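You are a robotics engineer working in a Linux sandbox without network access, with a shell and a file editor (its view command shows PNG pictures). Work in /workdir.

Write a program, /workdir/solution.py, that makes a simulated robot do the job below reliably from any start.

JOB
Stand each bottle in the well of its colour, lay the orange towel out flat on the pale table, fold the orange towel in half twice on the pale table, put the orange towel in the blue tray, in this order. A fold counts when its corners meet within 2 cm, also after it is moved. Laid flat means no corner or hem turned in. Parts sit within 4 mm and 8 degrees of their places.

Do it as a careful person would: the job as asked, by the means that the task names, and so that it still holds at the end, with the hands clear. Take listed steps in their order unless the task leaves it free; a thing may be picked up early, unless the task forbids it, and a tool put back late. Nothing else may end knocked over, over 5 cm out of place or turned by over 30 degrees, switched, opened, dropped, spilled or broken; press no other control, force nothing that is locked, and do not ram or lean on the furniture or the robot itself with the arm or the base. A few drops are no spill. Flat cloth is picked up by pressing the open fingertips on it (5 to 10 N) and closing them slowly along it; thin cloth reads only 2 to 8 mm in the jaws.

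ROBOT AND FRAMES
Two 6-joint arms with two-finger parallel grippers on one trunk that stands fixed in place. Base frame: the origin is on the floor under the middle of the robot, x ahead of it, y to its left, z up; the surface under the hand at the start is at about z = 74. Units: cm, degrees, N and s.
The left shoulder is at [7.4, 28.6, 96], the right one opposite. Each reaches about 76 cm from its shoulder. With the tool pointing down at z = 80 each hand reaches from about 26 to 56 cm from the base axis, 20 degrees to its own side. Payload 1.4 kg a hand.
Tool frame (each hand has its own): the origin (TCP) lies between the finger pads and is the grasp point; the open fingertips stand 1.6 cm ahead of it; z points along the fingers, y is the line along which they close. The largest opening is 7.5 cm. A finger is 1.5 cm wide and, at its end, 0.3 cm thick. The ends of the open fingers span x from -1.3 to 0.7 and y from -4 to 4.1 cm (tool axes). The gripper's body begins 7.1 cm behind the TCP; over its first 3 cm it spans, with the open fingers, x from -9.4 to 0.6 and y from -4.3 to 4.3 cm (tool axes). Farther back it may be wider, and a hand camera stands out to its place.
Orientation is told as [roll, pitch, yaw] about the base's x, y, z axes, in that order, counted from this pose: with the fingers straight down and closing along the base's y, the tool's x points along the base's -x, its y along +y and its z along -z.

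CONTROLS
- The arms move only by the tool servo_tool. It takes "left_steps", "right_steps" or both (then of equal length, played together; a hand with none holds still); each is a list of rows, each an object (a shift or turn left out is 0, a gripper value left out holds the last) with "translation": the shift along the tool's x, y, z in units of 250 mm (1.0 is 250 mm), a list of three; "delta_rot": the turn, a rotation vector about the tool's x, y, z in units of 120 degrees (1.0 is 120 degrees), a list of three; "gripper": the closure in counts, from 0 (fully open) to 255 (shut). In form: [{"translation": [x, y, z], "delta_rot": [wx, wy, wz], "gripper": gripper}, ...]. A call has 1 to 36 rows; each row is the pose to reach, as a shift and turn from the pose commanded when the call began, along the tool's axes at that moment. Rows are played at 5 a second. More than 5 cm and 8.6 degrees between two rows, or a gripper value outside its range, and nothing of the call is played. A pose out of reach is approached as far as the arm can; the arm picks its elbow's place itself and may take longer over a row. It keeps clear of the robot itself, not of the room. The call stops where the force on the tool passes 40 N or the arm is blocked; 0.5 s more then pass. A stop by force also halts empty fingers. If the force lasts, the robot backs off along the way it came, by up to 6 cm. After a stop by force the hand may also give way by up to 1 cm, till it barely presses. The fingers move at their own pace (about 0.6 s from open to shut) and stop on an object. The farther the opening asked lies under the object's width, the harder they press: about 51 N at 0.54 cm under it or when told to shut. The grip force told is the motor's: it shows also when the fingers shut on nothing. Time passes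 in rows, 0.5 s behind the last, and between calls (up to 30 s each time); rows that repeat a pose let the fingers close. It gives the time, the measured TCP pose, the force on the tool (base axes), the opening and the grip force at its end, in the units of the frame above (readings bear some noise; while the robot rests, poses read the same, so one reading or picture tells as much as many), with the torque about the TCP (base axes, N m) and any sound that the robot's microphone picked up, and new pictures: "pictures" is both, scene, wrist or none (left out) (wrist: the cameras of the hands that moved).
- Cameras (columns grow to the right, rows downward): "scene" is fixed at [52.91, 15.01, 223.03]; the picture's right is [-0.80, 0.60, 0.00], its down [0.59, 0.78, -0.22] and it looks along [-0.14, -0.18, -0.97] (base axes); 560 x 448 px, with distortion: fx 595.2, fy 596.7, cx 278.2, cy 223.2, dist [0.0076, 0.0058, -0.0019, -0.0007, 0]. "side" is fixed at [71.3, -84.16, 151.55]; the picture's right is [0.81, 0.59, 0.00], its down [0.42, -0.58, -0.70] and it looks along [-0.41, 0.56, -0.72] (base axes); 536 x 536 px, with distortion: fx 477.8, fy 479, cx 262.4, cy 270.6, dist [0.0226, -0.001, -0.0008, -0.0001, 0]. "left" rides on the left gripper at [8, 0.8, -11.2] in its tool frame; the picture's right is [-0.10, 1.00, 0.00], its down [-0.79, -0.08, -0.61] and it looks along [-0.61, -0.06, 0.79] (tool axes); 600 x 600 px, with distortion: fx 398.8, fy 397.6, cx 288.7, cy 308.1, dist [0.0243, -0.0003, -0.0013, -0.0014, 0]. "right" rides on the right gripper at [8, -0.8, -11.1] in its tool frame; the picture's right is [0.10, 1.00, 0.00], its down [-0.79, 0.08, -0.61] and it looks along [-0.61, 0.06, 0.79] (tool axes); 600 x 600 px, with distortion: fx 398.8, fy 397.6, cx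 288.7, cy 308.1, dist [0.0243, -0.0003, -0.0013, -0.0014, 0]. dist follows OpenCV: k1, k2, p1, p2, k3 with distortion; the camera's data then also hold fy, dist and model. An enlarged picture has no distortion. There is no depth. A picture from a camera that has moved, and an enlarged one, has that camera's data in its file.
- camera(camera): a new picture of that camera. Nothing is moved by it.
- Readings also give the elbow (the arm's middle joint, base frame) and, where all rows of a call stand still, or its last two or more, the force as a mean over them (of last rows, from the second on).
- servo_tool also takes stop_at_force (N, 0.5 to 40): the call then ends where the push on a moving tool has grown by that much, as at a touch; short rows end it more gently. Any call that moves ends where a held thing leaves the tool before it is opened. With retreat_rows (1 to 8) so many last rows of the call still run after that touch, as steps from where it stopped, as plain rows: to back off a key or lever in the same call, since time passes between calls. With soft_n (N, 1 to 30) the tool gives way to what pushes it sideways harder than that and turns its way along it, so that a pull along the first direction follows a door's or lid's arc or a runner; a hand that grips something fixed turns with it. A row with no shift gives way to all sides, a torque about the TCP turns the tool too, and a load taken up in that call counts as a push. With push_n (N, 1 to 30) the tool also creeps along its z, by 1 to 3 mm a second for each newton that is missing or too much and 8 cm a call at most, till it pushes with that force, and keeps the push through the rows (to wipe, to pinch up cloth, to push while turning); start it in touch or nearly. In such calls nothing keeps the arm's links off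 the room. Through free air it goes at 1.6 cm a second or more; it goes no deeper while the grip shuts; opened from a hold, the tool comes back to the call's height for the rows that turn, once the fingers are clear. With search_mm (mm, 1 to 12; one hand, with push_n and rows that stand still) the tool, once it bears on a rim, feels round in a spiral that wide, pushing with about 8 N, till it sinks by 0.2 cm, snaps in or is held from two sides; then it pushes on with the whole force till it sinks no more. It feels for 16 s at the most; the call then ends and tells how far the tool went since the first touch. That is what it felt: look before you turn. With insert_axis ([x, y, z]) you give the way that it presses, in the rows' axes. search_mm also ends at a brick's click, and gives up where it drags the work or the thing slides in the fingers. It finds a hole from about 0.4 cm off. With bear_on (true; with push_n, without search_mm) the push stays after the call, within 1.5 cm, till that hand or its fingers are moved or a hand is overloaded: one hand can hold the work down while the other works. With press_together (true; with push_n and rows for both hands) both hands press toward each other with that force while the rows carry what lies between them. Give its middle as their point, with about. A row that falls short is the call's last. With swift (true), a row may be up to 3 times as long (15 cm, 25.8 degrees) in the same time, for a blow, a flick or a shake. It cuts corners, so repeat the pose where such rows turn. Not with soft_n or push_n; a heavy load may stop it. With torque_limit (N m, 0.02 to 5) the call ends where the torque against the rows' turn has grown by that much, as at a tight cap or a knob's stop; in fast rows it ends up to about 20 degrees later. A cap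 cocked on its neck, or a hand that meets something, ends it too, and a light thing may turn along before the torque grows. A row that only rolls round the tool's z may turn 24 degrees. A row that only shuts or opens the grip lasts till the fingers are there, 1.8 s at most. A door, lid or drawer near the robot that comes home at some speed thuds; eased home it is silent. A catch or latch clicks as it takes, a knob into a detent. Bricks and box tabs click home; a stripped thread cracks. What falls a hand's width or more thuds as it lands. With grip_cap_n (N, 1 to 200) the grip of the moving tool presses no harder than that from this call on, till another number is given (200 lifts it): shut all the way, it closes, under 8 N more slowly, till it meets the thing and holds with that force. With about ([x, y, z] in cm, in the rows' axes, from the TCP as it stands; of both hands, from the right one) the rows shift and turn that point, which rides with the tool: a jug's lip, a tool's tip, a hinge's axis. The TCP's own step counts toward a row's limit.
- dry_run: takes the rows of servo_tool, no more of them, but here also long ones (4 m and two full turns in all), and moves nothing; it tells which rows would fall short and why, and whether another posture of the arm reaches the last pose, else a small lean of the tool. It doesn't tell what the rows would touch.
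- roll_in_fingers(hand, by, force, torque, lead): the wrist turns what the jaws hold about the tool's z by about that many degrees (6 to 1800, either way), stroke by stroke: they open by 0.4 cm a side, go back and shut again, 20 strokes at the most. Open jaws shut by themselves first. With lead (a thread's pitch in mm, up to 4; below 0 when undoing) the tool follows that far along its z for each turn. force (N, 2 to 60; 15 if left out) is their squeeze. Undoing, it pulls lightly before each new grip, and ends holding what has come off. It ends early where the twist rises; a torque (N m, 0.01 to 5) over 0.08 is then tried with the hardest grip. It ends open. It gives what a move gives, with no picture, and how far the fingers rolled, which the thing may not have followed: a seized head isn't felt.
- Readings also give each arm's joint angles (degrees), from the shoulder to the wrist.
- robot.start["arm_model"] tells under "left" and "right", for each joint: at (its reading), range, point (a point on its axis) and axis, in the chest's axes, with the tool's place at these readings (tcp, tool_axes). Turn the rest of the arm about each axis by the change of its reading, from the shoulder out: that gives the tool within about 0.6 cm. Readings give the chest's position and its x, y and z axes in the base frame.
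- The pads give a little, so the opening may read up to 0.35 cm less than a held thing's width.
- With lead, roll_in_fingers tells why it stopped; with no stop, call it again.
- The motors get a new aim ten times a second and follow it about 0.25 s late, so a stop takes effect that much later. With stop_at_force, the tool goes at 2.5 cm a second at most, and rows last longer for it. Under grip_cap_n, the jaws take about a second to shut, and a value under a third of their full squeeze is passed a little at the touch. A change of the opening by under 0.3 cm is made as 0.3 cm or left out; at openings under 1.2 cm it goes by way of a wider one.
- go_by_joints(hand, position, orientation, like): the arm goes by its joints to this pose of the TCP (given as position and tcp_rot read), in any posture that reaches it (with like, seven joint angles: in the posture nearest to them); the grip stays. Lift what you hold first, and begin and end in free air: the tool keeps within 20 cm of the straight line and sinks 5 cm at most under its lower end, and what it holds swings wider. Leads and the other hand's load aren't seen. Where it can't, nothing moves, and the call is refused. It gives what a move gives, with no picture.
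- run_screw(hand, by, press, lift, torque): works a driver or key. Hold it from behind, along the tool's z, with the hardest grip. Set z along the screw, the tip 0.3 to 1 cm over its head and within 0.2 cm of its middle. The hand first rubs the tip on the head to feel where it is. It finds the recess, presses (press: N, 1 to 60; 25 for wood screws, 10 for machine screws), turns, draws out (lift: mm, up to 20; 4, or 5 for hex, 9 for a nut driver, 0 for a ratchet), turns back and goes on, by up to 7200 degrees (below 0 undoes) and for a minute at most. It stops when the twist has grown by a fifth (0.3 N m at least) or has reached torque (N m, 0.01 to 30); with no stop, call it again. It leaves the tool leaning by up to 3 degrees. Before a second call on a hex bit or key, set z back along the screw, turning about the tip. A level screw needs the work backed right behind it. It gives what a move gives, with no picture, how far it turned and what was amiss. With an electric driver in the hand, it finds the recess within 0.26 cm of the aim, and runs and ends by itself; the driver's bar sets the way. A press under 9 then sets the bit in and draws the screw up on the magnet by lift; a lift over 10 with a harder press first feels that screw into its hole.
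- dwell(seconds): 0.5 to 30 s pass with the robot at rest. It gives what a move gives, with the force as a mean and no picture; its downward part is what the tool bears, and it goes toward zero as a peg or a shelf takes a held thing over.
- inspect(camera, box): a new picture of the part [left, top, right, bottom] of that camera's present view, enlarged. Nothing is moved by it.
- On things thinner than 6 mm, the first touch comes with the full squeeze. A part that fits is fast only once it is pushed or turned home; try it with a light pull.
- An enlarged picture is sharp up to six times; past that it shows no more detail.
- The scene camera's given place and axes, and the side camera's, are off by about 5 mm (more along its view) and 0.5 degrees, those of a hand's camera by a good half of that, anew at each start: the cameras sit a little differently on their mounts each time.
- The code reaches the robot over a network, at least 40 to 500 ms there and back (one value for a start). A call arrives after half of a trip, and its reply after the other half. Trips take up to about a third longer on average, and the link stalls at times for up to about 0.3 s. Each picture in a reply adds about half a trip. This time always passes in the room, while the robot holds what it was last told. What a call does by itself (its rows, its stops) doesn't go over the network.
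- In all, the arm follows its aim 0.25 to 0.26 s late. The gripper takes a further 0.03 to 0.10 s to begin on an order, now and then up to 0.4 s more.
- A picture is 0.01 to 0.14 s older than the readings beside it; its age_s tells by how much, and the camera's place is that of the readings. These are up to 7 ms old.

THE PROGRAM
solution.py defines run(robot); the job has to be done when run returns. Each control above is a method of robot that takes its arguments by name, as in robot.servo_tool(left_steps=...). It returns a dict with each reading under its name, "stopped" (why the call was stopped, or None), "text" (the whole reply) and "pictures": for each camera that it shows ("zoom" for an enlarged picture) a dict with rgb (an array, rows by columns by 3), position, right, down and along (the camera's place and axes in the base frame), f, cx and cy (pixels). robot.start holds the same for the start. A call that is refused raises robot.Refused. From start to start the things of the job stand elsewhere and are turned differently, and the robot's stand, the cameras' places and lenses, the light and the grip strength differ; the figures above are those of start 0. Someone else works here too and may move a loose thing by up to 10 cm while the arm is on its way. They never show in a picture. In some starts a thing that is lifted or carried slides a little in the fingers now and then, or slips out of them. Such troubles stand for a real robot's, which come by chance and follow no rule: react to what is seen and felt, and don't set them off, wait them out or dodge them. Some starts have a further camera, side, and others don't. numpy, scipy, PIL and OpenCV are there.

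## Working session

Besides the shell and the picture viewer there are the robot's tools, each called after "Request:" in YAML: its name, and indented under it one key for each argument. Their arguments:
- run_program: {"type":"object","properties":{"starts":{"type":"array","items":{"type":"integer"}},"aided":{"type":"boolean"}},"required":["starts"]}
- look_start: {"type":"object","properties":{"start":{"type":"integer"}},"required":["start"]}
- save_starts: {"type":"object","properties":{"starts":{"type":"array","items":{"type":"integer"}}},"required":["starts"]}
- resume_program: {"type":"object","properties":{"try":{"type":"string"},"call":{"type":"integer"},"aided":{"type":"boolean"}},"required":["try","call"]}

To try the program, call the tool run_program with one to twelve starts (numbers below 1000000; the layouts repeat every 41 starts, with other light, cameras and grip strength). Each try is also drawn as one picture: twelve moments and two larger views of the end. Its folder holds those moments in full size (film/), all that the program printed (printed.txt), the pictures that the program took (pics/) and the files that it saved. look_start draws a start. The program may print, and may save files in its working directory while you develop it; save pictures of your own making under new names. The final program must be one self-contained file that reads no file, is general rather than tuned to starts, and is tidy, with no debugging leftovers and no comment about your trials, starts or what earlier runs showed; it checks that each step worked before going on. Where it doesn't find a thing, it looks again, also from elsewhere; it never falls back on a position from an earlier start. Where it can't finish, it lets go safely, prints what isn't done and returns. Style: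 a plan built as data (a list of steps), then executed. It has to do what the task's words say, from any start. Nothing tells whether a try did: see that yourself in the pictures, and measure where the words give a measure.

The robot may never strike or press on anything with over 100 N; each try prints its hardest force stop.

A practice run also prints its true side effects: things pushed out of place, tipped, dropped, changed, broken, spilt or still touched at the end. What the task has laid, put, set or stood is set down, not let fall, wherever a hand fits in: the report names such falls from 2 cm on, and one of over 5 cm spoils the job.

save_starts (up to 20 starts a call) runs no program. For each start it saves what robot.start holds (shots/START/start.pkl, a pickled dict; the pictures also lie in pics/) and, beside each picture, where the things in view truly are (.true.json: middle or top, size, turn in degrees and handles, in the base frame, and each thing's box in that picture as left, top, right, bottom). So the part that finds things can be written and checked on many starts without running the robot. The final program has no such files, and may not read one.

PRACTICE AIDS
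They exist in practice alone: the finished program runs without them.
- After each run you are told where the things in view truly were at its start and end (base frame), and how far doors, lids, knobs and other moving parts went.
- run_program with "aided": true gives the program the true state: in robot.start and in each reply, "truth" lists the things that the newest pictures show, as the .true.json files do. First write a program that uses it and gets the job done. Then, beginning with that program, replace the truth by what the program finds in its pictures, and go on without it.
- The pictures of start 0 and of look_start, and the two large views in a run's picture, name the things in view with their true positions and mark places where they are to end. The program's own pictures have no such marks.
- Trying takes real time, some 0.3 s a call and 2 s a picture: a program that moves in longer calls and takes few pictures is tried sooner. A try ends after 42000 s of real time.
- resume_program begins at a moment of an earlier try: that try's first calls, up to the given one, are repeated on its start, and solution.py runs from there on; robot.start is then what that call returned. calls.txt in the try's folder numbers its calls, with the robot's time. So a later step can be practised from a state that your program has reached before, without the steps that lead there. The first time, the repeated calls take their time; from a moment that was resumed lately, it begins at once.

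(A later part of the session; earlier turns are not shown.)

```bash
cd /workdir && cat src/p7_cloth.py && cat src/t15.py && cat src/res.py
```

```text
# ---------------------------------------------------------------- handling cloth

EMPTY_JAWS = 0.12
SPLAY = 36.0
TILTS = combinations(*[range(-105, 106, 15)] * 3).T
TILTS = TILTS[norm(TILTS) <= 106]

# One finger pins the cloth at the anchor. The other starts outside it, lower by the tilt, and
# sweeps along the bearing inward.
Pinch = namedtuple("Pinch", "anchor inward opening tilt")


def best_pair(poses, costs):
    """The least cost for one or both hands, and the pose or row of poses that each takes for it."""
    if len(poses) == 1:
        (hand, total), = costs.items()
        return total.min(), {hand: chosen(poses[hand], total.argmin())}
    few = {hand: np.argsort(costs[hand])[:90] for hand in HANDS}
    (left, radii), (right, _) = (arm_balls(hand, chosen(poses[hand], few[hand]), HAND_ROOM)
                                 for hand in HANDS)
    gap = norm(left[:, None, ..., :7, None, :] - right[..., None, :7, :]) - radii[:7, None] - radii[:7]
    total = (costs["left"][few["left"], None] + costs["right"][few["right"]]
             + tightness(gap.reshape(*gap.shape[:2], -1).min(-1)))
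    picks = np.unravel_index(total.argmin(), total.shape)
    return total.min(), {hand: chosen(poses[hand], few[hand][k]) for hand, k in zip(HANDS, picks)}


def to_inner_finger(pinch, R):
    return R[..., 1] * np.sign(R[..., 1] @ heading(pinch.inward))[..., None]


def plan_pinches(rig, pinches, obstacles, freedom, then=None):
    """The cost and the hands' poses for their pinches.

    freedom tells how far the jaws may turn, and then gives each hand a motion that is to follow.
    """
    off, flip, lean = combinations(freedom * np.arange(-2, 3) / 1.5, (90, -90), range(-36, 43, 6))
    poses, costs = {}, {}
    for hand, pinch in pinches.items():
        R = attitude(pinch.inward + flip + off, lean, -np.sign(flip) * pinch.tilt)
        tips = pinch.anchor - pinch.opening / 2 * to_inner_finger(pinch, R)
        # A leaning finger stands on one corner of its end.
        tips += 0.5 * R[..., 0] * np.clip(3 * R[:, 2:, 0], -1, 1)
        poses[hand] = low = tip_pose(tips, R)
        other = rig.arms[opposite(hand)].aim if len(pinches) == 1 else None
        costs[hand] = (off / freedom) ** 2 + (lean / 25) ** 2 + sum(
            awkwardness(rig, hand, shifted(low, z * UP), obstacles, pinch.opening, other) / 2
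            for z in (0, 7, TRAVEL_Z - pinch.anchor[2]))
        if then:
            later = awkwardness(rig, hand, joined(then[hand], low), obstacles)
            change = np.hypot(np.subtract.outer(off + flip, off + flip), np.subtract.outer(lean, lean))
            costs[hand] += np.minimum((later + (change / 20) ** 2).min(1), 30)
    return best_pair(poses, costs)


def hover(rig, poses, obstacles, opening):
    """Bring open hands a little over their poses, from above."""
    approach(rig, {hand: aloft(pose) for hand, pose in poses.items()}, obstacles, opening=opening)
    rig.travel({hand: [shifted(pose, z * UP) for z in (7, 5)] for hand, pose in poses.items()})


def pinch_cloth(rig, pinches, poses):
    """From above: press the open fingertips on the cloth, close them along it and lift it.

    Gives the point of the cloth that each hand pinned.
    """
    rig.travel({hand: [shifted(pose, z * UP) for z in (2.5, 1, 0)] for hand, pose in poses.items()},
               loaded=True)
    for hand, pinch in pinches.items():
        pose, inner = poses[hand], to_inner_finger(pinch, poses[hand].R)
        widths = np.r_[[pinch.opening] * 2, np.arange(pinch.opening, 1.2, -0.5), 0]
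        # Rows in which the hand stands still would each wait for the fingers.
        way = [shifted(pose, inner * [1, 1, -1] * (pinch.opening - width) / 2
                       + 0.12 * (1 - k % 2) * pose.R[:, 0]) for k, width in enumerate(widths)]
        press = {"push_n": 6, "insert_axis": (-UP @ pose.R).tolist()}
        if rig.move({hand: way}, opening=widths, **press):
            rig.set_jaws([hand], 0.0, **press)
    pinned = {hand: rig.arms[hand].tip for hand in poses}
    rig.travel({hand: [Pose(rig.arms[hand].pose.p + 3.5 * UP, pose.R)]
                for hand, pose in poses.items()}, speed=8)
    check_hold(rig, poses)
    return pinned


def holding(rig):
    return [hand for hand, arm in rig.arms.items() if EMPTY_JAWS < arm.opening < 3]


def check_hold(rig, hands):
    for hand in hands:
        if hand not in holding(rig):
            raise Trouble(f"the {hand} hand holds no cloth")


def carry(rig, stations, obstacles, **options):
    """Lead held cloth through stations.

    A station is ({hand: the fingertip's place with the tool's axes}, how far these may turn).
    """
    poses = {hand: arm.aim for hand, arm in rig.arms.items()}
    ways = {hand: [] for hand in stations[0][0]}
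    for tips, freedom in stations:
        between = unit(tips["left"].p - tips["right"].p) if len(tips) > 1 else np.zeros(3)
        turned = (norm(TILTS) ** 2 - 0.5 * (TILTS @ between) ** 2) / freedom ** 2
        choices, costs = {}, {}
        for hand, tip in tips.items():
            choices[hand] = tip_pose(tip.p, turn_by(TILTS) @ tip.R)
            motion = norm(inverse(hand, choices[hand]) - inverse(hand, poses[hand]))
            other = None if len(tips) > 1 else poses[opposite(hand)]
            costs[hand] = (turned + (motion / 120) ** 2
                           + awkwardness(rig, hand, choices[hand], obstacles, other=other))
        cost, best = best_pair(choices, costs)
        dbg("  carry", [(h[0], tips[h].p, turn_vector(best[h].R @ tips[h].R.T).round()) for h in tips], cost)  #dbg
        if np.isinf(cost):
            raise Trouble("the cloth cannot be carried there")
        poses.update(best)
        for hand in tips:
            ways[hand].append(best[hand])
    stopped = rig.move(ways, loaded=len(ways) > 1, **options)
    if stopped and (stopped == OUT_OF_REACH or "stop_at_force" not in options):
        raise Trouble(stopped)
    check_hold(rig, ways)


def station(yaws, line, ahead, height, span, splay, freedom):
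    """Both hands over a line on the table; splay turns their jaws toward the corners' diagonals."""
    return {hand: Pose(placed(line, [ahead, side * span / 2, height]),
                       line.R @ attitude(yaws[hand] + side * splay))
            for hand, side in HANDS.items()}, freedom


def let_go(rig, outward, obstacles, width=4.5):
    """Open the jaws with the inner fingers at rest, and leave each the way that its hem points."""
    widths = np.arange(1.5, width + 0.1)
    rig.move({hand: [shifted(rig.arms[hand].aim, way * w / 2) for w in widths - 0.5]
              for hand, way in outward.items()}, opening=widths, loaded=True)
    rig.move({hand: [shifted(rig.arms[hand].aim, 1.5 * way + 4 * UP)]
              for hand, way in outward.items()}, speed=8)
    raise_hands(rig, obstacles, outward)


PICS=True
def run(robot):
    rig=resumed_rig(robot);room=Room();survey_bench(rig,room);survey_towel(rig,room);dbg(lies_flat(room))
    try:
        fold_towel(rig,room,1);dbg('FOLD1')
        lane=plan_lane(room.obstacles())[1];s=fit_sheet(room.towel)
        slide_towel(rig,room,s.pose,Pose(placed(lane,[16,0,0]),lane.R@turn('z',90)),{h:np.array([7.5*k,10.5*k,1.2]) for h,k in HANDS.items()});survey_towel(rig,room,1.2);dbg('TURNED')
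        fold_towel(rig,room,2);dbg('FOLD2')
    except Trouble as e: print('trouble',e);dbg_hold(rig,True);[rig.hand_view(h) for h in HANDS]

import base64
def resumed_rig(robot):
    cal=pickle.loads(base64.b64decode('gASVJQMAAAAAAAB9lCiMBmVycm9yc5R9lCiMBGxlZnSUjBZudW1weS5fY29yZS5tdWx0aWFycmF5lIwMX3JlY29uc3RydWN0lJOUjAVudW1weZSMB25kYXJyYXmUk5RLAIWUQwFilIeUUpQoSwFLEIWUaAeMBWR0eXBllJOUjAJmOJSJiIeUUpQoSwOMATyUTk5OSv////9K/////0sAdJRiiUOAfo8TIe2x4j8FEEUZWSfQv8EMwivTaeE/EgI2gYYy8D8h/yfPuGkKwDRLegezywXAEI7FsPNIsz+71lGbeuXgP1HV1DF94OI/ex7cyLUbwj+72/idnMTTP+Zt0E9PuYS/yaZEDNuOrr+PIx2dBlmsv03RcxboxMK/nnlZfkvKqT+UdJRijAVyaWdodJRoBmgJSwCFlGgLh5RSlChLAUsQhZRoE4lDgPnu3E907/u/CIQxT4WH2z9XgBonLrPaP9ArSTfy5ARAdcSpSwNH/j/jISF2wRrpvzMSakIdiqG/ZEfQSQIh4T+vsrIdntXnP5H1VfZbZcE/sM0OGHmcxb8xSeR/qtGwP14HrV8pQba/tkLABamX07+GxieohUaxv+ydewGjYmi/lHSUYnWMBXNjZW5llGgGaAlLAIWUaAuHlFKUKEsBSwOFlGgTiUMY+XAYpyiCT0Di1nYZOI09QBK213EFW2xAlHSUYmgGaAlLAIWUaAuHlFKUKEsBSwNLA4aUaBOJQ0gG/s45XvDpv7l9NLeiu+E/7eFGPwE9yL+YU6U4oL3iP1RjcLVHi+g/l+aIe9fG0L8AAAAAAAAAAIqw4emVstS/uY0G8BZI7r+UdJRihpSMB2JhbGFuY2WUfZQoaB9oBmgJSwCFlGgLh5RSlChLAUsDhZRoE4lDGOETxCSCSPQ/PqUpoUqQ9D++T+ENSavzP5R0lGJoA2gGaAlLAIWUaAuHlFKUKEsBSwOFlGgTiUMYYy3eWyox8j8u/FUfJvvyPzYcVZmyAPM/lHSUYmgYaAZoCUsAhZRoC4eUUpQoSwFLA4WUaBOJQxgNoUVOWXrzP6W4a694e/Q/22gvyGBL9D+UdJRidXUu'))
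    start=dict(robot.dwell(seconds=0.5));start['pictures']={}
    for c in ('left','right','scene'):
        o=robot.camera(camera=c);start['pictures'][c]=o['pictures'][c];_take_truth(o)
    class Proxy:
        def __getattr__(self,k): return start if k=='start' else getattr(robot,k)
    rig=Rig(Proxy());_S['n']=4
    for h,a in rig.arms.items(): a.errors=cal['errors'][h]
    rig.scene.pose=Pose(*cal['scene']);rig.balance=cal['balance'];save_cal(rig)
    return rig
```

Request:
resume_program:
  try: "025_start22"
  call: 139
  aided: true

```text
start 22: the program ran to its end; ended at 315 s after 75 calls; force stops 0; side effects: none; picture: runs/035_start22/film.png
truly, at the start (base frame, cm): white bottle holder middle [39.7, 33.8, 76.3], turned 101.0 degrees; green treatment bottle middle [32.6, 8.0, 78.9], turned -40.0 degrees; blue treatment bottle middle [30.3, 32.9, 78.9], turned 127.0 degrees; yellow treatment bottle middle [30.7, 22.9, 78.9], turned 11.0 degrees; purple treatment bottle middle [42.0, 14.0, 78.9], turned -60.0 degrees; red treatment bottle middle [23.6, 14.7, 75.4], turned 90.0 degrees; orange towel middle [42.7, -13.0, 76.3], its own corners [[52.0, -13.4, 74.3], [46.7, -2.8, 74.3], [36.7, -0.6, 77.9], [33.2, -24.0, 74.3]], 27% lying open; pale table top [55.0, -29.2, 74.0], turned 90.0 degrees; towel tray top [44.6, -51.5, 74.4], turned -110.0 degrees; small project board middle [37.1, 20.6, 74.4], turned -90.0 degrees; blue tray middle [44.6, -51.5, 75.7], turned -110.0 degrees
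truly, at the end (base frame, cm): white bottle holder middle [39.7, 33.8, 76.3], turned 101.0 degrees; green treatment bottle middle [32.6, 8.0, 78.9], turned -40.0 degrees; blue treatment bottle middle [30.3, 32.9, 78.9], turned 127.0 degrees; yellow treatment bottle middle [30.7, 22.9, 78.9], turned 11.0 degrees; purple treatment bottle middle [42.0, 14.0, 78.9], turned -60.0 degrees; red treatment bottle middle [23.6, 14.7, 75.4], turned 90.0 degrees; orange towel middle [47.6, -15.2, 75.2], its own corners [[56.3, -4.9, 74.3], [54.1, -6.4, 77.2], [56.6, -6.2, 76.0], [55.7, -4.9, 74.9]], 27% lying open; pale table top [55.0, -29.2, 74.0], turned 90.0 degrees; towel tray top [44.6, -51.5, 74.4], turned -110.0 degrees; blue tray middle [44.6, -51.5, 75.7], turned -110.0 degrees; small project board middle [37.1, 20.6, 74.4], turned -90.0 degrees
```

```bash
cd /workdir && cat src/p1_base.py
```

```text
"""Stand five bottles in their wells, then flatten, fold and put away a towel.

All lengths are in cm and all angles in degrees, in the robot's base frame.
The arms are first calibrated against the scene camera, using the grain of the table.
run() then builds the plan as a list of steps and carries it out, checking each step.
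"""
import contextlib
import itertools
from collections import namedtuple
from functools import partial

import cv2
import numpy as np
from scipy.ndimage import gaussian_filter1d, minimum_filter1d
from scipy.optimize import least_squares, linear_sum_assignment
from scipy.spatial.transform import Rotation

TABLE_Z = 74.0
UP = np.array([0.0, 0.0, 1.0])
HANDS = {"left": 1, "right": -1}
FINGERS_DOWN = np.diag([-1.0, 1.0, -1.0])
FULL_OPENING = 7.5
FINGERTIP = np.array([-0.1, 0.0, 1.6])
WRIST = np.array([-4.4, 0.0, -16.63])
UPPER_ARM, FOREARM, FOREARM_BEND, WRIST_LINK = 26.4, 25.224, 13.76, 7.4
JOINT_RANGE = np.array([[-140, 140], [-88, 118], [20, 175], [-88, 88], [-88, 88], [-118, 118]])
# The wrist follows only while it is bent by no more than this beyond the elbow.
WRIST_OVER_ELBOW = 39.0
TRAVEL_Z = 88.0

Pose = namedtuple("Pose", "p R")


class Trouble(Exception):
    """An attempt did not go as planned."""


# ---------------------------------------------------------------- geometry

def turn(axes, degrees):
    return Rotation.from_euler(axes, degrees, degrees=True).as_matrix()


def turn_by(vector):
    turns = Rotation.from_rotvec(np.reshape(vector, (-1, 3)), degrees=True)
    return turns.as_matrix().reshape(*np.shape(vector), 3)


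def turn_vector(matrix):
    return Rotation.from_matrix(matrix).as_rotvec(degrees=True)


def norm(v):
    return np.linalg.norm(v, axis=-1)


def unit(v):
    return np.asarray(v, float) / np.maximum(norm(v), 1e-9)[..., None]


def heading(degrees):
    a = np.radians(degrees)
    return np.stack([np.cos(a), np.sin(a), 0 * a], -1)


def bearing(v):
    return np.degrees(np.arctan2(v[..., 1], v[..., 0]))


def wrapped(degrees):
    return (degrees + 180) % 360 - 180


def at_height(p, z):
    p = np.asarray(p, float)
    return np.stack([p[..., 0], p[..., 1], 0 * p[..., 0] + z], -1)


def attitude(yaw, lean=0.0, side=0.0):
    """Axes of a tool turned by yaw, whose fingers lean toward yaw and to the left of that."""
    yaw, lean, side = np.broadcast_arrays(yaw, lean, side)
    return (turn_by(yaw[..., None] * UP) @ turn_by(np.stack([side, -lean, 0 * yaw], -1))
            @ FINGERS_DOWN)


def yaw_of(R):
    M = R @ FINGERS_DOWN
    return np.degrees(np.arctan2(M[..., 1, 0] - M[..., 0, 1], M[..., 0, 0] + M[..., 1, 1]))


def combinations(*values):
    return np.array(list(itertools.product(*values)), float).T


def tip_pose(tip, R):
    return Pose(np.asarray(tip, float) - R @ FINGERTIP, R)


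def frame(origin, facing):
    return Pose(np.asarray(origin, float), turn("z", facing))


def shifted(pose, by):
    return Pose(pose.p + by, pose.R)


def placed(pose, points):
    return pose.p + np.asarray(points, float) @ pose.R.T


def chosen(poses, index):
    return Pose(poses.p[index], poses.R[index])


def stacked(poses):
    return Pose(*map(np.array, zip(*poses)))


def local(pose, points):
    return (points - pose.p) @ pose.R


def circle(radius, z=0.0, count=24):
    return radius * heading(np.arange(count) * 360 / count) + z * UP


def rectangle(length, width):
    return np.array([[1, 1, 0], [-1, 1, 0], [-1, -1, 0], [1, -1, 0]]) * [length / 2, width / 2, 0]


# ---------------------------------------------------------------- arm model

def shoulder(hand):
    return np.array([6.0, 30.0 * HANDS[hand], 96.0])


def skeleton(hand, q):
    """The elbow, the forearm's end, the wrist's motor and the tool's pose at joint angles q."""
    pitch = q[..., 1] + q[..., 2] + q[..., 3] - 180
    out = heading(q[..., 0])

    def link(length, degrees):
        a = np.radians(degrees)[..., None]
        return length * (np.sin(a) * out + np.cos(a) * UP)

    elbow = shoulder(hand) + 2 * out + link(UPPER_ARM, q[..., 1])
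    end = elbow + link(FOREARM, q[..., 1] + q[..., 2] - FOREARM_BEND)
    wrist = end - link(WRIST_LINK, pitch)
    R = (turn_by(q[..., :1] * UP) @ turn_by(np.multiply.outer(pitch, [0, 1, 0]))
         @ turn_by(q[..., 4:5] * [1, 0, 0]) @ turn_by(q[..., 5:] * UP) @ FINGERS_DOWN)
    return elbow, end, wrist + link(6.3, pitch + 90), Pose(wrist - R @ WRIST, R)


def forward(hand, q):
    return skeleton(hand, np.asarray(q, float))[3]


def inverse(hand, pose):
    """Joint angles for a pose; one that is too far away gives a straight elbow."""
    w = pose.p + pose.R @ WRIST - shoulder(hand)
    swing = bearing(w)
    M = turn_by(-swing[..., None] * UP) @ pose.R @ FINGERS_DOWN
    pitch = np.arctan2(M[..., 0, 2], M[..., 2, 2])
    tilt = -np.arcsin(np.clip(M[..., 1, 2], -1, 1))
    roll = np.arctan2(M[..., 1, 0], M[..., 1, 1])
    r = norm(w[..., :2]) + WRIST_LINK * np.sin(pitch) - 2
    z = w[..., 2] + WRIST_LINK * np.cos(pitch)
    cosine = (r * r + z * z - UPPER_ARM ** 2 - FOREARM ** 2) / (2 * UPPER_ARM * FOREARM)
    bend = np.arccos(np.clip(cosine, -1, 1))
    lift = np.arctan2(r, z) - np.arctan2(FOREARM * np.sin(bend), UPPER_ARM + FOREARM * np.cos(bend))
    bend = bend + np.radians(FOREARM_BEND)
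    return np.degrees(np.stack(
        [np.radians(swing), lift, bend, np.pi + pitch - lift - bend, tilt, roll], -1))


def joint_slack(q):
    """Degrees left before the first joint comes to its end; below 0 is out of reach."""
    return np.minimum(np.minimum(q - JOINT_RANGE[:, 0], JOINT_RANGE[:, 1] - q).min(-1),
                      WRIST_OVER_ELBOW + q[..., 2] - q[..., 3])


def joint_errors(q, errors):
    """True minus read joint angles: six zero offsets, and the sag of four joints."""
    lift, fore, pitch, tilt = np.radians(
        [q[..., 1], q[..., 1] + q[..., 2] - FOREARM_BEND, q[..., 1:4].sum(-1) - 180, q[..., 4]])
    lever = np.sin(fore) - 0.35 * np.sin(pitch)
    load = np.stack([0 * lift, (np.sin(lift) + lever) / 2, lever, -np.sin(pitch),
                     -np.sin(tilt) * np.cos(pitch), 0 * lift], -1)
    return errors[:6] + load * np.r_[0, errors[6:10], 0]


# Six joint offsets, four sags, and the shift and turn of the hand camera on its mount.
USUAL_ERRORS = np.r_[np.zeros(6), 0, 0.45, 0.55, 0.13, np.zeros(6)]
ERROR_SPREAD = np.r_[1.2, 0.7, 0.9, 2, 2, 2, [0.25] * 4, [0.22] * 3, [0.25] * 3]


class Arm:
    """One arm: converts between true poses and those that its motors read and are told."""

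    def __init__(self, hand, reading):
        self.hand = hand
        self.errors = USUAL_ERRORS
        self.take(reading)
        self.told = self.read
        view = View.of(reading["pictures"][hand])
        self.mount = Pose(local(self.read, view.pose.p), self.read.R.T @ view.pose.R)
        self.camera = View(view.rgb, view.K, self.mount)

    def take(self, reading):
        self.read = Pose(np.array(reading[self.hand + "_position"], float),
                         turn("xyz", reading[self.hand + "_tcp_rot"]) @ FINGERS_DOWN)
        self.opening = reading[self.hand + "_grip_width"]
        self.force = np.array(reading[self.hand + "_force"], float)

    def truly(self, pose, errors=None):
        q = inverse(self.hand, pose)
        return forward(self.hand, q + joint_errors(q, self.errors if errors is None else errors))

    def joints_for(self, pose):
        q = inverse(self.hand, pose)
        return q - joint_errors(q, self.errors)

    def slack(self, pose):
        return joint_slack(self.joints_for(pose))

    def command(self, pose):
        """The pose to tell the motors so that the tool truly comes to this one, or nearest."""
        q = self.joints_for(pose)
        bend = max(0, JOINT_RANGE[2, 0] - q[2], (q[3] - q[2] - WRIST_OVER_ELBOW) / 1.5)
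        q[1:4] += [-bend / 2, bend, -bend / 2]
        return forward(self.hand, np.clip(q, *(JOINT_RANGE + [0.3, -0.3]).T))

    def camera_pose(self, read, errors):
        tool = self.truly(read, errors)
        return Pose(tool.p + tool.R @ (self.mount.p + errors[10:13]),
                    tool.R @ turn_by(errors[13:16]) @ self.mount.R)

    @property
    def pose(self):
        return self.truly(self.read)

    @property
    def aim(self):
        return self.truly(self.told)

    @property
    def tip(self):
        return placed(self.pose, FINGERTIP)

    def between(self, a, b, fractions):
        """Poses on the way from a to b: straight where the joints allow it."""
        t = np.asarray(fractions)[:, None]
        line = a.p + t * (b.p - a.p)
        straight = Pose(line, a.R @ turn_by(t * turn_vector(a.R.T @ b.R)))
        qa, qb = inverse(self.hand, a), inverse(self.hand, b)
        swung = forward(self.hand, qa + t * (qb - qa))
        least = min(0.2, joint_slack(qa), joint_slack(qb)) - 0.1
        for way in (straight, Pose(line, swung.R)):
            if joint_slack(inverse(self.hand, way)).min() >= least:
                return way
        return swung


# ---------------------------------------------------------------- pictures

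class Grid:
    """A level raster: its rows run along x and its columns along y."""

    def __init__(self, low, high, step):
        self.low, self.step = np.array(low[:2], float), step
        self.shape = tuple(np.ceil((np.array(high[:2]) - self.low) / step).astype(int))

    @classmethod
    def around(cls, centre, radius, step):
        return cls(np.asarray(centre) - radius, np.asarray(centre) + radius, step)

    def point(self, cells, z=TABLE_Z):
        return at_height(self.low + self.step * np.asarray(cells, float), z)

    def points(self, z=TABLE_Z):
        return self.point(np.moveaxis(np.indices(self.shape), 0, -1), z)

    def corners(self, z=TABLE_Z):
        return self.point(np.array([[0, 0], [0, 1], [1, 1], [1, 0]]) * self.shape, z)

    def pixel(self, points):
        return ((np.asarray(points)[..., :2] - self.low) / self.step)[..., ::-1]


class View:
    """A picture freed of distortion, with the pose of its camera."""

    def __init__(self, rgb, K, pose):
        self.rgb, self.K, self.pose = rgb, K, pose
        self.balance = np.ones(3)

    @classmethod
    def of(cls, picture):
        K = np.array([[picture["f"], 0, picture["cx"]],
                      [0, picture.get("fy", picture["f"]), picture["cy"]], [0, 0, 1]], float)
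        rgb = np.ascontiguousarray(picture["rgb"], np.uint8)
        if picture.get("dist") is not None:
            rgb = cv2.undistort(rgb, K, np.array(picture["dist"], float))
        axes = np.array([picture[k] for k in ("right", "down", "along")], float).T
        return cls(rgb, K, Pose(np.array(picture["position"], float), axes))

    def pixel(self, points):
        seen = local(self.pose, np.asarray(points, float)) @ self.K.T
        return seen[..., :2] / np.maximum(seen[..., 2:], 1e-3)

    def point(self, pixels, z):
        ray = at_height(pixels, 1) @ np.linalg.inv(self.K).T @ self.pose.R.T
        return self.pose.p + ray * (z - self.pose.p[2]) / np.minimum(ray[..., 2:], -1e-3)

    def table_points(self):
        return self.point(np.indices(self.rgb.shape[1::-1]).T, TABLE_Z)

    def shows(self, points, border=0):
        px = self.pixel(points)
        return np.all((px >= border) & (px < np.array(self.rgb.shape[1::-1]) - 1 - border), -1)

    def from_above(self, image, grid, z=TABLE_Z):
        """The image, as it falls on a grid at height z."""
        H = self.K @ self.pose.R.T @ np.c_[[0, grid.step, 0], [grid.step, 0, 0],
                                           grid.point([0, 0], z) - self.pose.p]
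        flat = cv2.warpPerspective(image, H, grid.shape[::-1],
                                   flags=cv2.INTER_LINEAR | cv2.WARP_INVERSE_MAP)
        rows, columns = np.ogrid[:grid.shape[0], :grid.shape[1]]
        flat[H[2, 0] * columns + H[2, 1] * rows + H[2, 2] < 1] = 0
        return flat


def sample(image, pixels):
    pixels = np.asarray(pixels, np.float32)
    flat = pixels.reshape(-1, pixels.shape[-2] if pixels.ndim > 1 else 1, 2)
    values = cv2.remap(np.asarray(image, np.float32), flat, None, cv2.INTER_LINEAR)
    return values.reshape(pixels.shape[:-1] + image.shape[2:])


def blurred(image, sigma):
    return cv2.GaussianBlur(np.asarray(image, np.float32), (0, 0), sigma)


def morph(mask, operation, radius):
    disc = cv2.getStructuringElement(cv2.MORPH_ELLIPSE, (2 * radius + 1,) * 2)
    return cv2.morphologyEx(mask.astype(np.uint8), operation, disc) > 0


def hull_mask(shape, pixels):
    mask = np.zeros(shape[:2], np.uint8)
    corners = np.round(np.clip(pixels, -9000, 9000)).astype(np.int32).reshape(-1, 2)
    return cv2.fillConvexPoly(mask, cv2.convexHull(corners), 1) > 0


def patches(mask, least=1):
    """The connected parts of a mask with at least so many pixels, the largest first."""
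    count, labels, stats, _ = cv2.connectedComponentsWithStats(mask.astype(np.uint8))
    areas = stats[:, cv2.CC_STAT_AREA]
    return [labels == k for k in 1 + np.argsort(-areas[1:count])[:12] if areas[k] >= least]


# ---------------------------------------------------------------- the robot

OUT_OF_REACH = "out of reach"


class Rig:
    """The robot's controls in terms of true poses and calibrated views."""

    def __init__(self, robot):
        self.robot = robot
        self.arms = {hand: Arm(hand, robot.start) for hand in HANDS}
        self.scene = View.of(robot.start["pictures"]["scene"])
        self.balance = {camera: np.ones(3) for camera in ("scene", *HANDS)}

    def call(self, control, **arguments):
        try:
            reply = getattr(self.robot, control)(**arguments)
        except self.robot.Refused as refusal:
            raise Trouble(f"{control} was refused: {refusal}") from None
        for arm in self.arms.values():
            if arm.hand + "_position" in reply:
                arm.take(reply)
        return reply

    def look(self, points):
        """An enlarged scene picture that takes in these points."""
        px = self.scene.pixel(points)
        size = np.array(self.scene.rgb.shape[1::-1])
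        span = size * np.clip((np.ptp(px, axis=0) / size).max(), 1 / 6, 1)
        corner = np.clip((px.min(0) + px.max(0) - span) / 2, 0, size - span)
        if span[0] > 0.9 * size[0]:
            picture = self.call("camera", camera="scene")["pictures"]["scene"]
        else:
            box = [int(v) for v in (*corner, *(corner + span))]
            picture = self.call("inspect", camera="scene", box=box)["pictures"]["zoom"]
        view = View.of(picture)
        view.pose, view.balance = self.scene.pose, self.balance["scene"]
        dbg_view(self, view, "scene")  #dbg
        return view

    def look_around(self, centre, radius):
        return self.look(centre + circle(radius))

    def hand_view(self, hand):
        view = View.of(self.call("camera", camera=hand)["pictures"][hand])
        arm = self.arms[hand]
        view.pose, view.balance = arm.camera_pose(arm.read, arm.errors), self.balance[hand]
        dbg_view(self, view, hand)  #dbg
        return view

    def commands(self, ways, speed):
        """For each hand, the poses to tell it row by row so that it passes its waypoints."""
        rows = {hand: [] for hand in ways}
        now = {hand: self.arms[hand].told for hand in ways}

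        def told(hand, goal, count):
            arm = self.arms[hand]
            return arm.between(now[hand], arm.command(goal), np.linspace(0, 1, count + 1))

        def excess(leg):
            angles = norm(turn_vector(leg.R[:-1].transpose(0, 2, 1) @ leg.R[1:]))
            return max(norm(np.diff(leg.p, axis=0)).max() / min(speed / 5, 4.8), angles.max() / 8.3)

        for goals in zip(*ways.values()):
            count = 12
            for attempt in range(6):
                legs = [told(hand, goal, count) for hand, goal in zip(ways, goals)]
                worst = max(map(excess, legs))
                if attempt and worst <= 1:
                    break
                count = max(1, int(np.ceil(count * worst)))
            for hand, leg in zip(ways, legs):
                rows[hand] += [Pose(p, R) for p, R in zip(leg.p[1:], leg.R[1:])]
                now[hand] = rows[hand][-1]
        return rows

    def steps(self, hand, poses, openings=None):
        origin = self.arms[hand].told
        steps = [{"translation": (local(origin, pose.p) / 25).tolist(),
                  "delta_rot": (turn_vector(origin.R.T @ pose.R) / 120).tolist()} for pose in poses]
        for step, opening in zip(steps, [] if openings is None else openings):
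            step["gripper"] = int(round(255 * np.clip(1 - opening / FULL_OPENING, 0, 1)))
        return steps

    def move(self, ways, speed=23.0, opening=None, rest=0, loaded=False, **options):
        """Lead hands through their waypoints together; gives the reason if that was cut short.

        opening is one width for all rows, or a list of widths for the first rows.
        loaded tells that the hands press or pull, and so may rest away from their aim.
        """
        rows = self.commands(ways, speed)
        count = max(len(next(iter(rows.values()))), np.size(opening)) + rest
        rows = {hand: poses + poses[-1:] * (count - len(poses)) for hand, poses in rows.items()}
        if opening is not None:
            opening = np.pad(np.atleast_1d(opening), (0, count), "edge")
        for first in range(0, count, 36):
            part = slice(first, first + 36)
            widths = None if opening is None else opening[part]
            steps = {hand + "_steps": self.steps(hand, rows[hand][part], widths) for hand in rows}
            reply = self.call("servo_tool", **steps, **options)
            stopped = OUT_OF_REACH if OUT_OF_REACH in reply["text"] else reply["stopped"]
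            for hand in rows:
                arm, goal = self.arms[hand], rows[hand][part][-1]
                if norm(arm.read.p - goal.p) > 1.5 and not (stopped or loaded or options):
                    self.call("dwell", seconds=0.8)
                dbg_move(self, hand, goal, reply, options)  #dbg
                missed = (norm(arm.read.p - goal.p) > 0.45
                          or norm(turn_vector(goal.R.T @ arm.read.R)) > 1.5)
                unturned = norm(turn_vector(goal.R.T @ arm.told.R)) < 1
                if stopped or "push_n" in options or missed and not loaded:
                    arm.told = Pose(arm.read.p, goal.R if options and unturned else arm.read.R)
                else:
                    arm.told = goal
            if stopped:
                return stopped
        return None

    def travel(self, ways, **options):
        """A move that has to run to its end."""
        stopped = self.move(ways, **options)
        if stopped:
            raise Trouble(stopped)

    def go(self, hand, *poses, **options):
        self.travel({hand: poses}, **options)

    def settle(self, hand, goal, tolerance):
        """Make up for what friction and sag leave between a hand and its goal, short of a touch."""
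        arm = self.arms[hand]
        for _ in range(4):
            miss, twist = goal.p - arm.pose.p, turn_vector(goal.R @ arm.pose.R.T)
            there = norm(miss * [1, 1, 0.5]) < tolerance and norm(twist) < 12 * tolerance
            if there or miss[2] < -0.25 and arm.force[2] > 5:
                break
            self.go(hand, Pose(arm.aim.p + 0.8 * miss, turn_by(0.6 * twist) @ arm.aim.R))

    def set_jaws(self, hands, opening, **options):
        return self.move({hand: [self.arms[hand].aim] for hand in hands}, opening=opening,
                         **options)

    def allows(self, hand, poses):
        """Whether the robot's own check finds these poses in reach, one after the other."""
        arm = self.arms[hand]
        steps = self.steps(hand, [arm.command(pose) for pose in poses])
        try:
            text = self.call("dry_run", **{hand + "_steps": steps})["text"]
        except Trouble:
            return False
        dbg("dry run", poses[-1].p, text)  #dbg
        return "fall short" not in text
```

```bash
cd /workdir && cat src/p2_reach.py src/p6_towel_see.py src/p9_job.py src/dbg.py
```

```text
# ---------------------------------------------------------------- reaching past things

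Box = namedtuple("Box", "pose half rounding")


def ball(centre, radius):
    return Box(Pose(centre, np.eye(3)), np.zeros(3), radius)


def box_distance(box, points):
    over = np.abs(local(box.pose, points)) - box.half
    return norm(np.maximum(over, 0)) + np.minimum(over.max(-1), 0) - box.rounding


# The plate that bears the arms, and the mast between them.
OWN_BODY = [Box(Pose(np.array([0.0, 0.0, 82.5]), np.eye(3)), np.array([16.7, 60.0, 3.7]), 0.0),
            Box(Pose(np.array([-6.0, 0.0, 125.0]), np.eye(3)), np.array([4.0, 3.0, 40.0]), 2.0)]
ARM_RADIUS = 4.6
# Distance from the fingertip, and the finger's breadth and thickness there.
FINGER_SHAPE = [(0.15, 1.5, 0.3), (1, 1.9, 0.45), (2, 2.4, 0.7), (3, 3.5, 1), (4, 4.8, 1.4),
                (5.5, 7, 2.2)]
# Balls (x, y, z, radius) for the gripper's body, its motor, the wrist and the camera.
HAND_BULK = ([(x, y, -7.4, 1.5) for x in (-0.8, -4.4, -8) for y in (-3.1, 0, 3.1)]
             + [(-4.4, 0, -11.5, 3.3), (*WRIST, 3.5), (4, 0, -11.5, 1.5), (8.9, 0, -12.3, 2.3)])
# A few large balls for the room that the hands leave each other.
HAND_ROOM = [(0, 0, -1, 3.5), (-4.8, 0, -7.5, 8.3), (*WRIST, 4), (8.9, 0, -12.3, 4.2)]


def hand_balls(opening=None):
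    """Balls that stand for a hand; without an opening, for shut fingers and only coarsely."""
    if opening is None:
        return [(0, 0, 0.6, 1), (-1, 0, -3, 2.2)] + HAND_BULK
    return [(0.7 - thick / 2 - share * (broad - thick), side * (opening + thick) / 2,
             FINGERTIP[2] - back, thick / 2) for back, broad, thick in FINGER_SHAPE
            for share in (0, 0.5, 1) for side in (-1, 1)] + HAND_BULK


def arm_balls(hand, poses, balls):
    """Centres and radii of a hand's balls in these poses, and of seven more for the forearm."""
    balls = np.array(balls, float)
    elbow, end, motor, _ = skeleton(hand, inverse(hand, poses))
    centres = poses.p[..., None, :] + balls[:, :3] @ np.swapaxes(poses.R, -1, -2)
    return (np.concatenate([centres, motor[..., None, :], np.linspace(end, elbow, 6, axis=-2)], -2),
            np.r_[balls[:, 3], [3.8] * 7])


def clearance(hand, poses, obstacles, opening=None, other=None):
    """For each pose, the least gap to the table, the obstacles, the robot and the other hand."""
    centres, radii = arm_balls(hand, poses, hand_balls(opening))
    gaps = [box_distance(box, centres) - radii for box in OWN_BODY + obstacles]
    gaps.append((centres[..., 2] - TABLE_Z - radii)[..., -7 - len(HAND_BULK):])
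    near = centres[..., :-7, :] - shoulder(hand)
    for link in (centres[..., -1:, :] - shoulder(hand), -10 * UP):
        share = np.clip((near * link).sum(-1) / (link * link).sum(-1), 0, 1)
        gaps.append(norm(near - share[..., None] * link) - ARM_RADIUS - radii[:-7])
    if other is not None:
        centres, radii = arm_balls(hand, poses, HAND_ROOM)
        others, sizes = arm_balls(opposite(hand), other, HAND_ROOM)
        gaps.append((norm(centres[..., None, :] - others) - sizes).min(-1) - radii)
    return np.min([gap.min(-1) for gap in gaps], axis=0)


def opposite(hand):
    return "right" if hand == "left" else "left"


def tightness(gap):
    return np.where(gap > 0.15, 5 * np.clip(1 - gap / 2.5, 0, 1) ** 2, np.inf)


def awkwardness(rig, hand, poses, obstacles, opening=None, other=None):
    """A cost for each pose that rises near obstacles and the joints' ends, to infinity."""
    slack = rig.arms[hand].slack(poses)
    cost = np.where(slack > 1.5, 4 * np.clip(1 - slack / 14, 0, 1) ** 2, np.inf)
    fit = np.isfinite(cost)
    if fit.any():
        cost[fit] += tightness(clearance(hand, chosen(poses, fit), obstacles, opening, other))
    return cost


def swing(hand, a, b, count=3):
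    """Waypoints from pose a to pose b, with all joints turning evenly."""
    return [forward(hand, q)
            for q in np.linspace(inverse(hand, a), inverse(hand, b), count + 1)[1:]]


def route(rig, hand, goal, obstacles):
    """Four waypoints that take a raised hand to a raised goal, clear of the obstacles."""
    arm = rig.arms[hand]
    straight = arm.between(arm.aim, goal, [0.25, 0.5, 0.75, 1])
    ends = inverse(hand, stacked([arm.aim, goal]))
    ways = [swing(hand, arm.aim, goal, 4), [chosen(straight, k) for k in range(4)]]
    for facing in (ends[:, 0].mean(), -20 * HANDS[hand]):
        ahead = forward(hand, [facing, 12, 96, 62, 0, ends[:, 5].mean()])
        ways.append(swing(hand, arm.aim, ahead, 2) + swing(hand, ahead, goal, 2))

    def risk(way):
        poses = stacked([pose for a, b in zip([arm.aim] + way, way) for pose in swing(hand, a, b)])
        room = np.minimum(clearance(hand, poses, obstacles, arm.opening),
                          3 + poses.p[:, 2] - min(arm.aim.p[2], goal.p[2]))
        return round(np.sum(np.maximum(1.5 - room, 0) ** 3))

    return min(ways, key=risk)


def approach(rig, goals, obstacles, **options):
    """Take raised hands to raised goals: together, or else one after the other."""
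    def ways(hands):
        return {hand: route(rig, hand, goals[hand], obstacles) for hand in hands}

    stopped = rig.move(ways(goals), **options)
    if stopped == OUT_OF_REACH and len(goals) > 1:
        for hand in (*goals, *goals):
            stopped = rig.move(ways([hand]), **options)
    if stopped or any(norm(rig.arms[hand].pose.p - goals[hand].p) > 2 for hand in goals):
        raise Trouble(stopped or "the arms are in each other's way")


def descend(rig, hand, goal, tolerance):
    """Ease a hand straight down to its goal."""
    above = rig.arms[hand].pose.p[2] - goal.p[2]
    if above > 2:
        rig.go(hand, *(shifted(goal, z * UP) for z in (0.6 * above, 1.2, 0)))
    rig.settle(hand, goal, tolerance)


def raise_hands(rig, obstacles, hands=tuple(HANDS)):
    """Draw low hands up to the height at which they pass over everything."""
    ways = {}
    for hand in hands:
        arm = rig.arms[hand]
        rise = TRAVEL_Z - placed(arm.aim, FINGERTIP)[2]
        if rise > 1:
            shift = at_height(combinations((-6, -3, 0, 3, 6), (-6, -3, 0, 3, 6)).T, rise)
            turns = np.tile(arm.aim.R, (len(shift), 1, 1))
            cost = norm(shift[:, :2]) + sum(np.minimum(awkwardness(
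                rig, hand, Pose(arm.aim.p + share * shift, turns), obstacles, arm.opening), 30)
                for share in (0.3, 0.6, 1))
            ways[hand] = [shifted(arm.aim, shift[cost.argmin()])]
    if ways and rig.move(ways):
        for hand, way in ways.items():
            rig.move({hand: way})


# Joint angles that hold an arm over the robot's own plate, or folded back behind it.
RESTING = {
    "left": [(-60, -3, 103, 70, 0, 0), (-85, -3, 103, 70, 0, 0), (-10, -55, 135, -60, 0, 0)],
    "right": [(-50, -3, 103, 70, 0, 0), (-90, -3, 103, 70, 0, 0), (-115, -3, 103, 70, 0, 0)],
}


def make_way(rig, hand, obstacles):
    """Rest a raised hand on its own side, unless it is there already."""
    if HANDS[hand] * rig.arms[hand].pose.p[1] < 25:
        rest = max(RESTING[hand], key=lambda q: -abs(q[0] - 40 * HANDS[hand]))
        approach(rig, {hand: forward(hand, rest)}, obstacles)


def hidden_by(hand, pose, eye, points):
    """Which points an arm in this pose hides from the eye."""
    centres, radii = arm_balls(hand, pose, hand_balls())
    centres = np.vstack([centres, np.linspace(centres[-1], shoulder(hand), 6)]) - eye
    widths = np.arcsin(np.minimum((np.r_[radii, [ARM_RADIUS] * 6] + 1.5) / norm(centres), 1))
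    return (unit(points - eye) @ unit(centres).T > np.cos(widths)).any(-1)


def behind_arms(rig, points):
    return np.any([hidden_by(hand, arm.pose, rig.scene.pose.p, points)
                   for hand, arm in rig.arms.items()], axis=0)


def clear_view(rig, points, obstacles, hands=tuple(HANDS)):
    """Rest those arms that hide any of these points from the scene camera; they must be raised."""
    ways = {}
    for hand in hands:
        now = inverse(hand, rig.arms[hand].aim)
        best = min([now] + RESTING[hand], key=lambda q: 1e-4 * np.abs(now - q).max()
                   + hidden_by(hand, forward(hand, q), rig.scene.pose.p, points).mean())
        if best is not now:
            ways[hand] = route(rig, hand, forward(hand, best), obstacles)
    if ways:
        rig.travel(ways)


# ---------------------------------------------------------------- seeing the towel

TOWEL_LENGTH, TOWEL_WIDTH, LAYER = 44.8, 29.8, 0.6
# Points of the outline, anticlockwise and a quarter of a cm apart, and which of them are truly
# the towel's edge rather than that of the picture or of an arm.
Outline = namedtuple("Outline", "points sure")
# inward halves the corner; flaw is near 0 where it is square and sharp, with straight sides.
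Corner = namedtuple("Corner", "point inward angle flaw")
# Corners and sides run anticlockwise from the near left; ragged is the outline's distance from them.
Sheet = namedtuple("Sheet", "pose corners sides ragged")


def find_towel(view, hidden, height=LAYER):
    """The towel's outline in a view; hidden tells which points of the table cannot be seen."""
    orange = coloured(view, "orange")
    parts = patches(morph(mask_from_above(view, orange, TABLE), cv2.MORPH_OPEN, 3), 900)
    if not parts:
        raise Trouble("the orange towel is not in sight")
    extent = TABLE.point(np.argwhere(parts[0]))
    grid = Grid(extent.min(0) - 5, extent.max(0) + 5, 0.08)
    mask = morph(mask_from_above(view, orange, grid, TABLE_Z + 0.7 * height), cv2.MORPH_OPEN, 2)
    contours = cv2.findContours(mask.astype(np.uint8), cv2.RETR_EXTERNAL, cv2.CHAIN_APPROX_NONE)[0]
    points = smoothed(grid.point(max(contours, key=cv2.contourArea)[:, 0, ::-1]), 2)
    along = np.r_[0, np.cumsum(norm(np.diff(points, axis=0)))]
    points = np.stack([np.interp(np.arange(0, along[-1], 0.25), along, v) for v in points.T], -1)
    beside = points + 0.7 * unit(np.cross(np.roll(points, -2, 0) - np.roll(points, 2, 0), UP))
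    on_wood = minimum_filter1d(sample(wooden(view), view.pixel(beside)), 7, mode="wrap") > 0.9
    return Outline(points, view.shows(points, 4) & (on_wood | ~hidden(points)))


def smoothed(loop, sigma):
    return gaussian_filter1d(loop, sigma, axis=0, mode="wrap")


def area_within(points):
    return np.cross(points, np.roll(points, -1, 0))[:, 2].sum() / 2


def find_corners(outline):
    """All places where the outline juts out."""
    loop = smoothed(outline.points, 1.2)
    near, middle, far = (np.array([np.roll(loop, -k, 0), np.roll(loop, k, 0)]) for k in (4, 10, 16))
    sides = unit(far - near)
    angle = (bearing(sides[1]) - bearing(sides[0])) % 360
    bent = norm(np.cross(middle - near, sides)).sum(0)
    blunt = norm(np.cross(outline.points - near, sides)).sum(0)
    flaw = ((angle - 88) / 15) ** 2 + (bent / 0.2) ** 2 + (np.maximum(blunt - 0.25, 0) / 0.3) ** 2
    jut = (bearing(middle[1] - loop) - bearing(middle[0] - loop)) % 360
    peaks = ((jut == minimum_filter1d(jut, 21, mode="wrap")) & (jut < 155)
             & minimum_filter1d(outline.sure, 17, mode="wrap"))
    inward = unit(np.cross(UP, middle[0] - middle[1]))
    return [Corner(outline.points[k], inward[k], angle[k], flaw[k]) for k in np.flatnonzero(peaks)]


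def edge_between(left, right):
    """A frame in the middle of an edge, with its y toward the left end."""
    return frame(at_height((left + right) / 2, TABLE_Z), bearing(left - right) - 90)


def fit_sheet(outline):
    """The four-sided figure that is nearest to an outline."""
    facing = (cv2.minAreaRect(outline.points[:, :2].astype(np.float32))[2] + 45) % 90 - 45
    corners = outline.points[(outline.points @ heading(facing + 135 + 90 * np.arange(4)).T).argmax(0)]
    sides = np.roll(corners, -1, 0) - corners
    inside = np.cross(unit(sides), outline.points[:, None] - corners)[..., 2].min(1)
    facing = bearing(sides[1] - sides[3] + np.cross(UP, sides[0] - sides[2]))
    return Sheet(frame(corners.mean(0), facing), corners, norm(sides), abs(inside).max())


def find_far_edge(outline, near, width):
    """The frame of the edge that stays on the table while the one at near is lifted."""
    points = outline.points[outline.sure]
    points = points[local(near, points)[:, 0] > 12]
    if len(points) < 40:
        raise Trouble("the towel's far edge is not in sight")
    guess = Pose(placed(near, [np.percentile(local(near, points)[:, 0], 85), 0, 0]), near.R)
    points = points[local(guess, points)[:, 0] > -9]
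    spread = np.array([5, 2, 0, 0, 0, 8])

    def misses(values):
        seen = local(moved(guess, values * spread), points)
        return np.r_[np.maximum(seen[:, 0], abs(seen[:, 1]) - width / 2) / 0.3, values]

    return moved(guess, spread * least_squares(misses, np.zeros(6), loss="soft_l1").x)


def find_crease(outline, far, width, depth):
    """How much farther than depth a crease lies from the far edge, at its left and right end."""
    x, y = local(far, outline.points[outline.sure])[:, :2].T
    along = (abs(x + depth + 0.7) < 3) & (abs(y) < width / 2 - 2)
    if along.sum() < 16:
        return None

    def misses(line):
        return np.r_[(x + depth + line[0] + line[1] * y)[along] / 0.3, line[1] / 0.02]

    middle, slope = least_squares(misses, [0.7, 0], loss="soft_l1").x
    dbg("crease", along.sum(), middle + slope * width * np.array([0.5, -0.5]))  #dbg
    return middle + slope * width * np.array([0.5, -0.5])


# ---------------------------------------------------------------- the job

# act makes one attempt, done looks at its outcome, and recover makes ready for another attempt.
Step = namedtuple("Step", "name act done recover attempts")


def recover_bottles(rig, room):
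    if not holds_bottle(rig, room):
        room.held = None
        rig.set_jaws(HANDS, 3.9, grip_cap_n=200)
    survey_bench(rig, room)
    if room.held:
        park_bottle(rig, room)


def bottle_steps(room):
    return [Step(f"stand the {colour} bottle in its well", partial(seat_bottle, colour=colour),
                 lambda rig, room, colour=colour: room.seated(colour), recover_bottles, 6)
            for colour in bottle_order(room)]


def carry_out(rig, room, step):
    for attempt in range(step.attempts):
        try:
            if attempt:
                step.recover(rig, room)
            if not step.done(rig, room):
                step.act(rig, room)
            if step.done(rig, room):
                dbg("DONE", step.name)  #dbg
                return True
            print(f"{step.name}: the check failed")
            dbg("CHECK FAILED", step.name)  #dbg
        except Trouble as trouble:
            print(f"{step.name}: {trouble}")
            dbg("TROUBLE", trouble)  #dbg
    return False

# ---- development only
import pickle, traceback, sys, time
np.set_printoptions(precision=2, suppress=True, linewidth=220)
_LOG = open('log.txt', 'w', buffering=1)
_S = dict(n=0, t=0, truth={}, views=0, last=None)
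def _f(x): return round(float(x), 2) if isinstance(x, (float, np.floating)) else x
def dbg(*a): print('[%d %.0fs]' % (_S['n'], _S['t']), *map(_f, a), file=_LOG)
def dbg_move(rig, hand, goal, reply, options):
    arm = rig.arms[hand]
    dbg('   mv', hand[0], 'tip', arm.tip, 'err', arm.read.p - goal.p, norm(turn_vector(goal.R.T @ arm.read.R)), 'F', arm.force, 'w', arm.opening, options or '', reply['stopped'] or '',
        [l for l in reply['text'].split('\n') if not l.startswith(('left_', 'right_', 'chest', 'time', 'left joints', 'right joints', 'stopped in'))] or '')
def dbg_view(rig, view, name):
    _S['views'] += 1
    view.id = _S['n']
    with open('views.pkl', 'ab') as f:
        pickle.dump(dict(n=_S['n'], name=name, jpg=cv2.imencode('.jpg', view.rgb, [1, 97, cv2.IMWRITE_JPEG_SAMPLING_FACTOR, cv2.IMWRITE_JPEG_SAMPLING_FACTOR_444])[1], K=view.K, pose=tuple(view.pose), balance=view.balance, truth=dict(_S['truth']),
                         tools={h: tuple(a.pose) for h, a in rig.arms.items()}, openings={h: a.opening for h, a in rig.arms.items()}), f)
def dbg_img(name, rgb): cv2.imwrite('d%03d_%s.jpg' % (_S['n'], name), np.ascontiguousarray(rgb[..., ::-1]))
def truth(name): return _S['truth'].get(name)
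def _take_truth(reply):
    for t in reply.get('truth') or []: _S['truth'][t['name']] = t
_call = Rig.call
def _logged(self, control, **k):
    _S['n'] += 1
    reply = _call(self, control, **k)
    _S['t'] = reply.get('time', _S['t']); _S['last'] = reply
    _take_truth(reply)
    return reply
Rig.call = _logged
def save_cal(rig):
    pickle.dump(dict(errors={h: a.errors for h, a in rig.arms.items()}, scene=tuple(rig.scene.pose), balance=rig.balance), open('cal.pkl', 'wb'))
def dbg_bottle(view, mask, pose, room):
    im = view.rgb.copy(); im[morph(mask, cv2.MORPH_GRADIENT, 1) & mask] = (0, 255, 255)
    cv2.polylines(im, [cv2.convexHull(np.round(view.pixel(placed(pose, BOTTLE))).astype(np.int32))], True, (255, 0, 255), 1)
    for w in WELLS: cv2.polylines(im, [np.round(np.clip(view.pixel(placed(room.holder.pose, w + circle(2.125))), -9000, 9000)).astype(np.int32)], True, (0, 0, 0), 1)
    dbg_img('b', im)

def _true_towel():
    t = truth('orange towel')
    if not t: return ''
    c = np.array(t['own_corners'])
    return ('TRUE', c.ravel(), 'top', t['top_z'], 'open', t['lies_open'], 'gaps03,12,01,23', np.array([norm((c[a] - c[b])[:2]) for a, b in ((0, 3), (1, 2), (0, 1), (2, 3))]))
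def dbg_towel(room):
    s = fit_sheet(room.towel)
    dbg('TOWEL area', area_within(room.towel.points), 'at', s.pose.p[:2], bearing(s.pose.R[:, 0]), 'sides', s.sides, 'ragged', s.ragged, 'flaws', [round(c.flaw, 1).item() for c in find_corners(room.towel)])
    dbg('     ', *_true_towel())
PICS = False
def dbg_side(rig, r=24):
    if not PICS or _S.get('side') is False: return
    try:
        if 'side' not in _S: _S['side'] = rig.call('camera', camera='side')['pictures']['side']
        p = np.mean([rig.arms[h].tip for h in holding(rig) or HANDS], axis=0); p[2] = (p[2] + 74) / 2
        v = View.of(_S['side']); px = v.pixel(p + circle(r)); c = px.mean(0); s = max(np.ptp(px, axis=0).max() / 2, 45)
        c = np.clip(c, s, np.array(v.rgb.shape[1::-1]) - s)
        dbg_img('side', rig.call('inspect', camera='side', box=[int(c[0] - s), int(c[1] - s), int(c[0] + s), int(c[1] + s)])['pictures']['zoom']['rgb'])
        dbg('     ', *_true_towel())
    except Trouble: _S['side'] = False
def dbg_hold(rig, side=False):
    if not PICS: return
    for h in holding(rig): rig.hand_view(h)
    if side: dbg_side(rig, 18)
    else: dbg('     ', *_true_towel())
```

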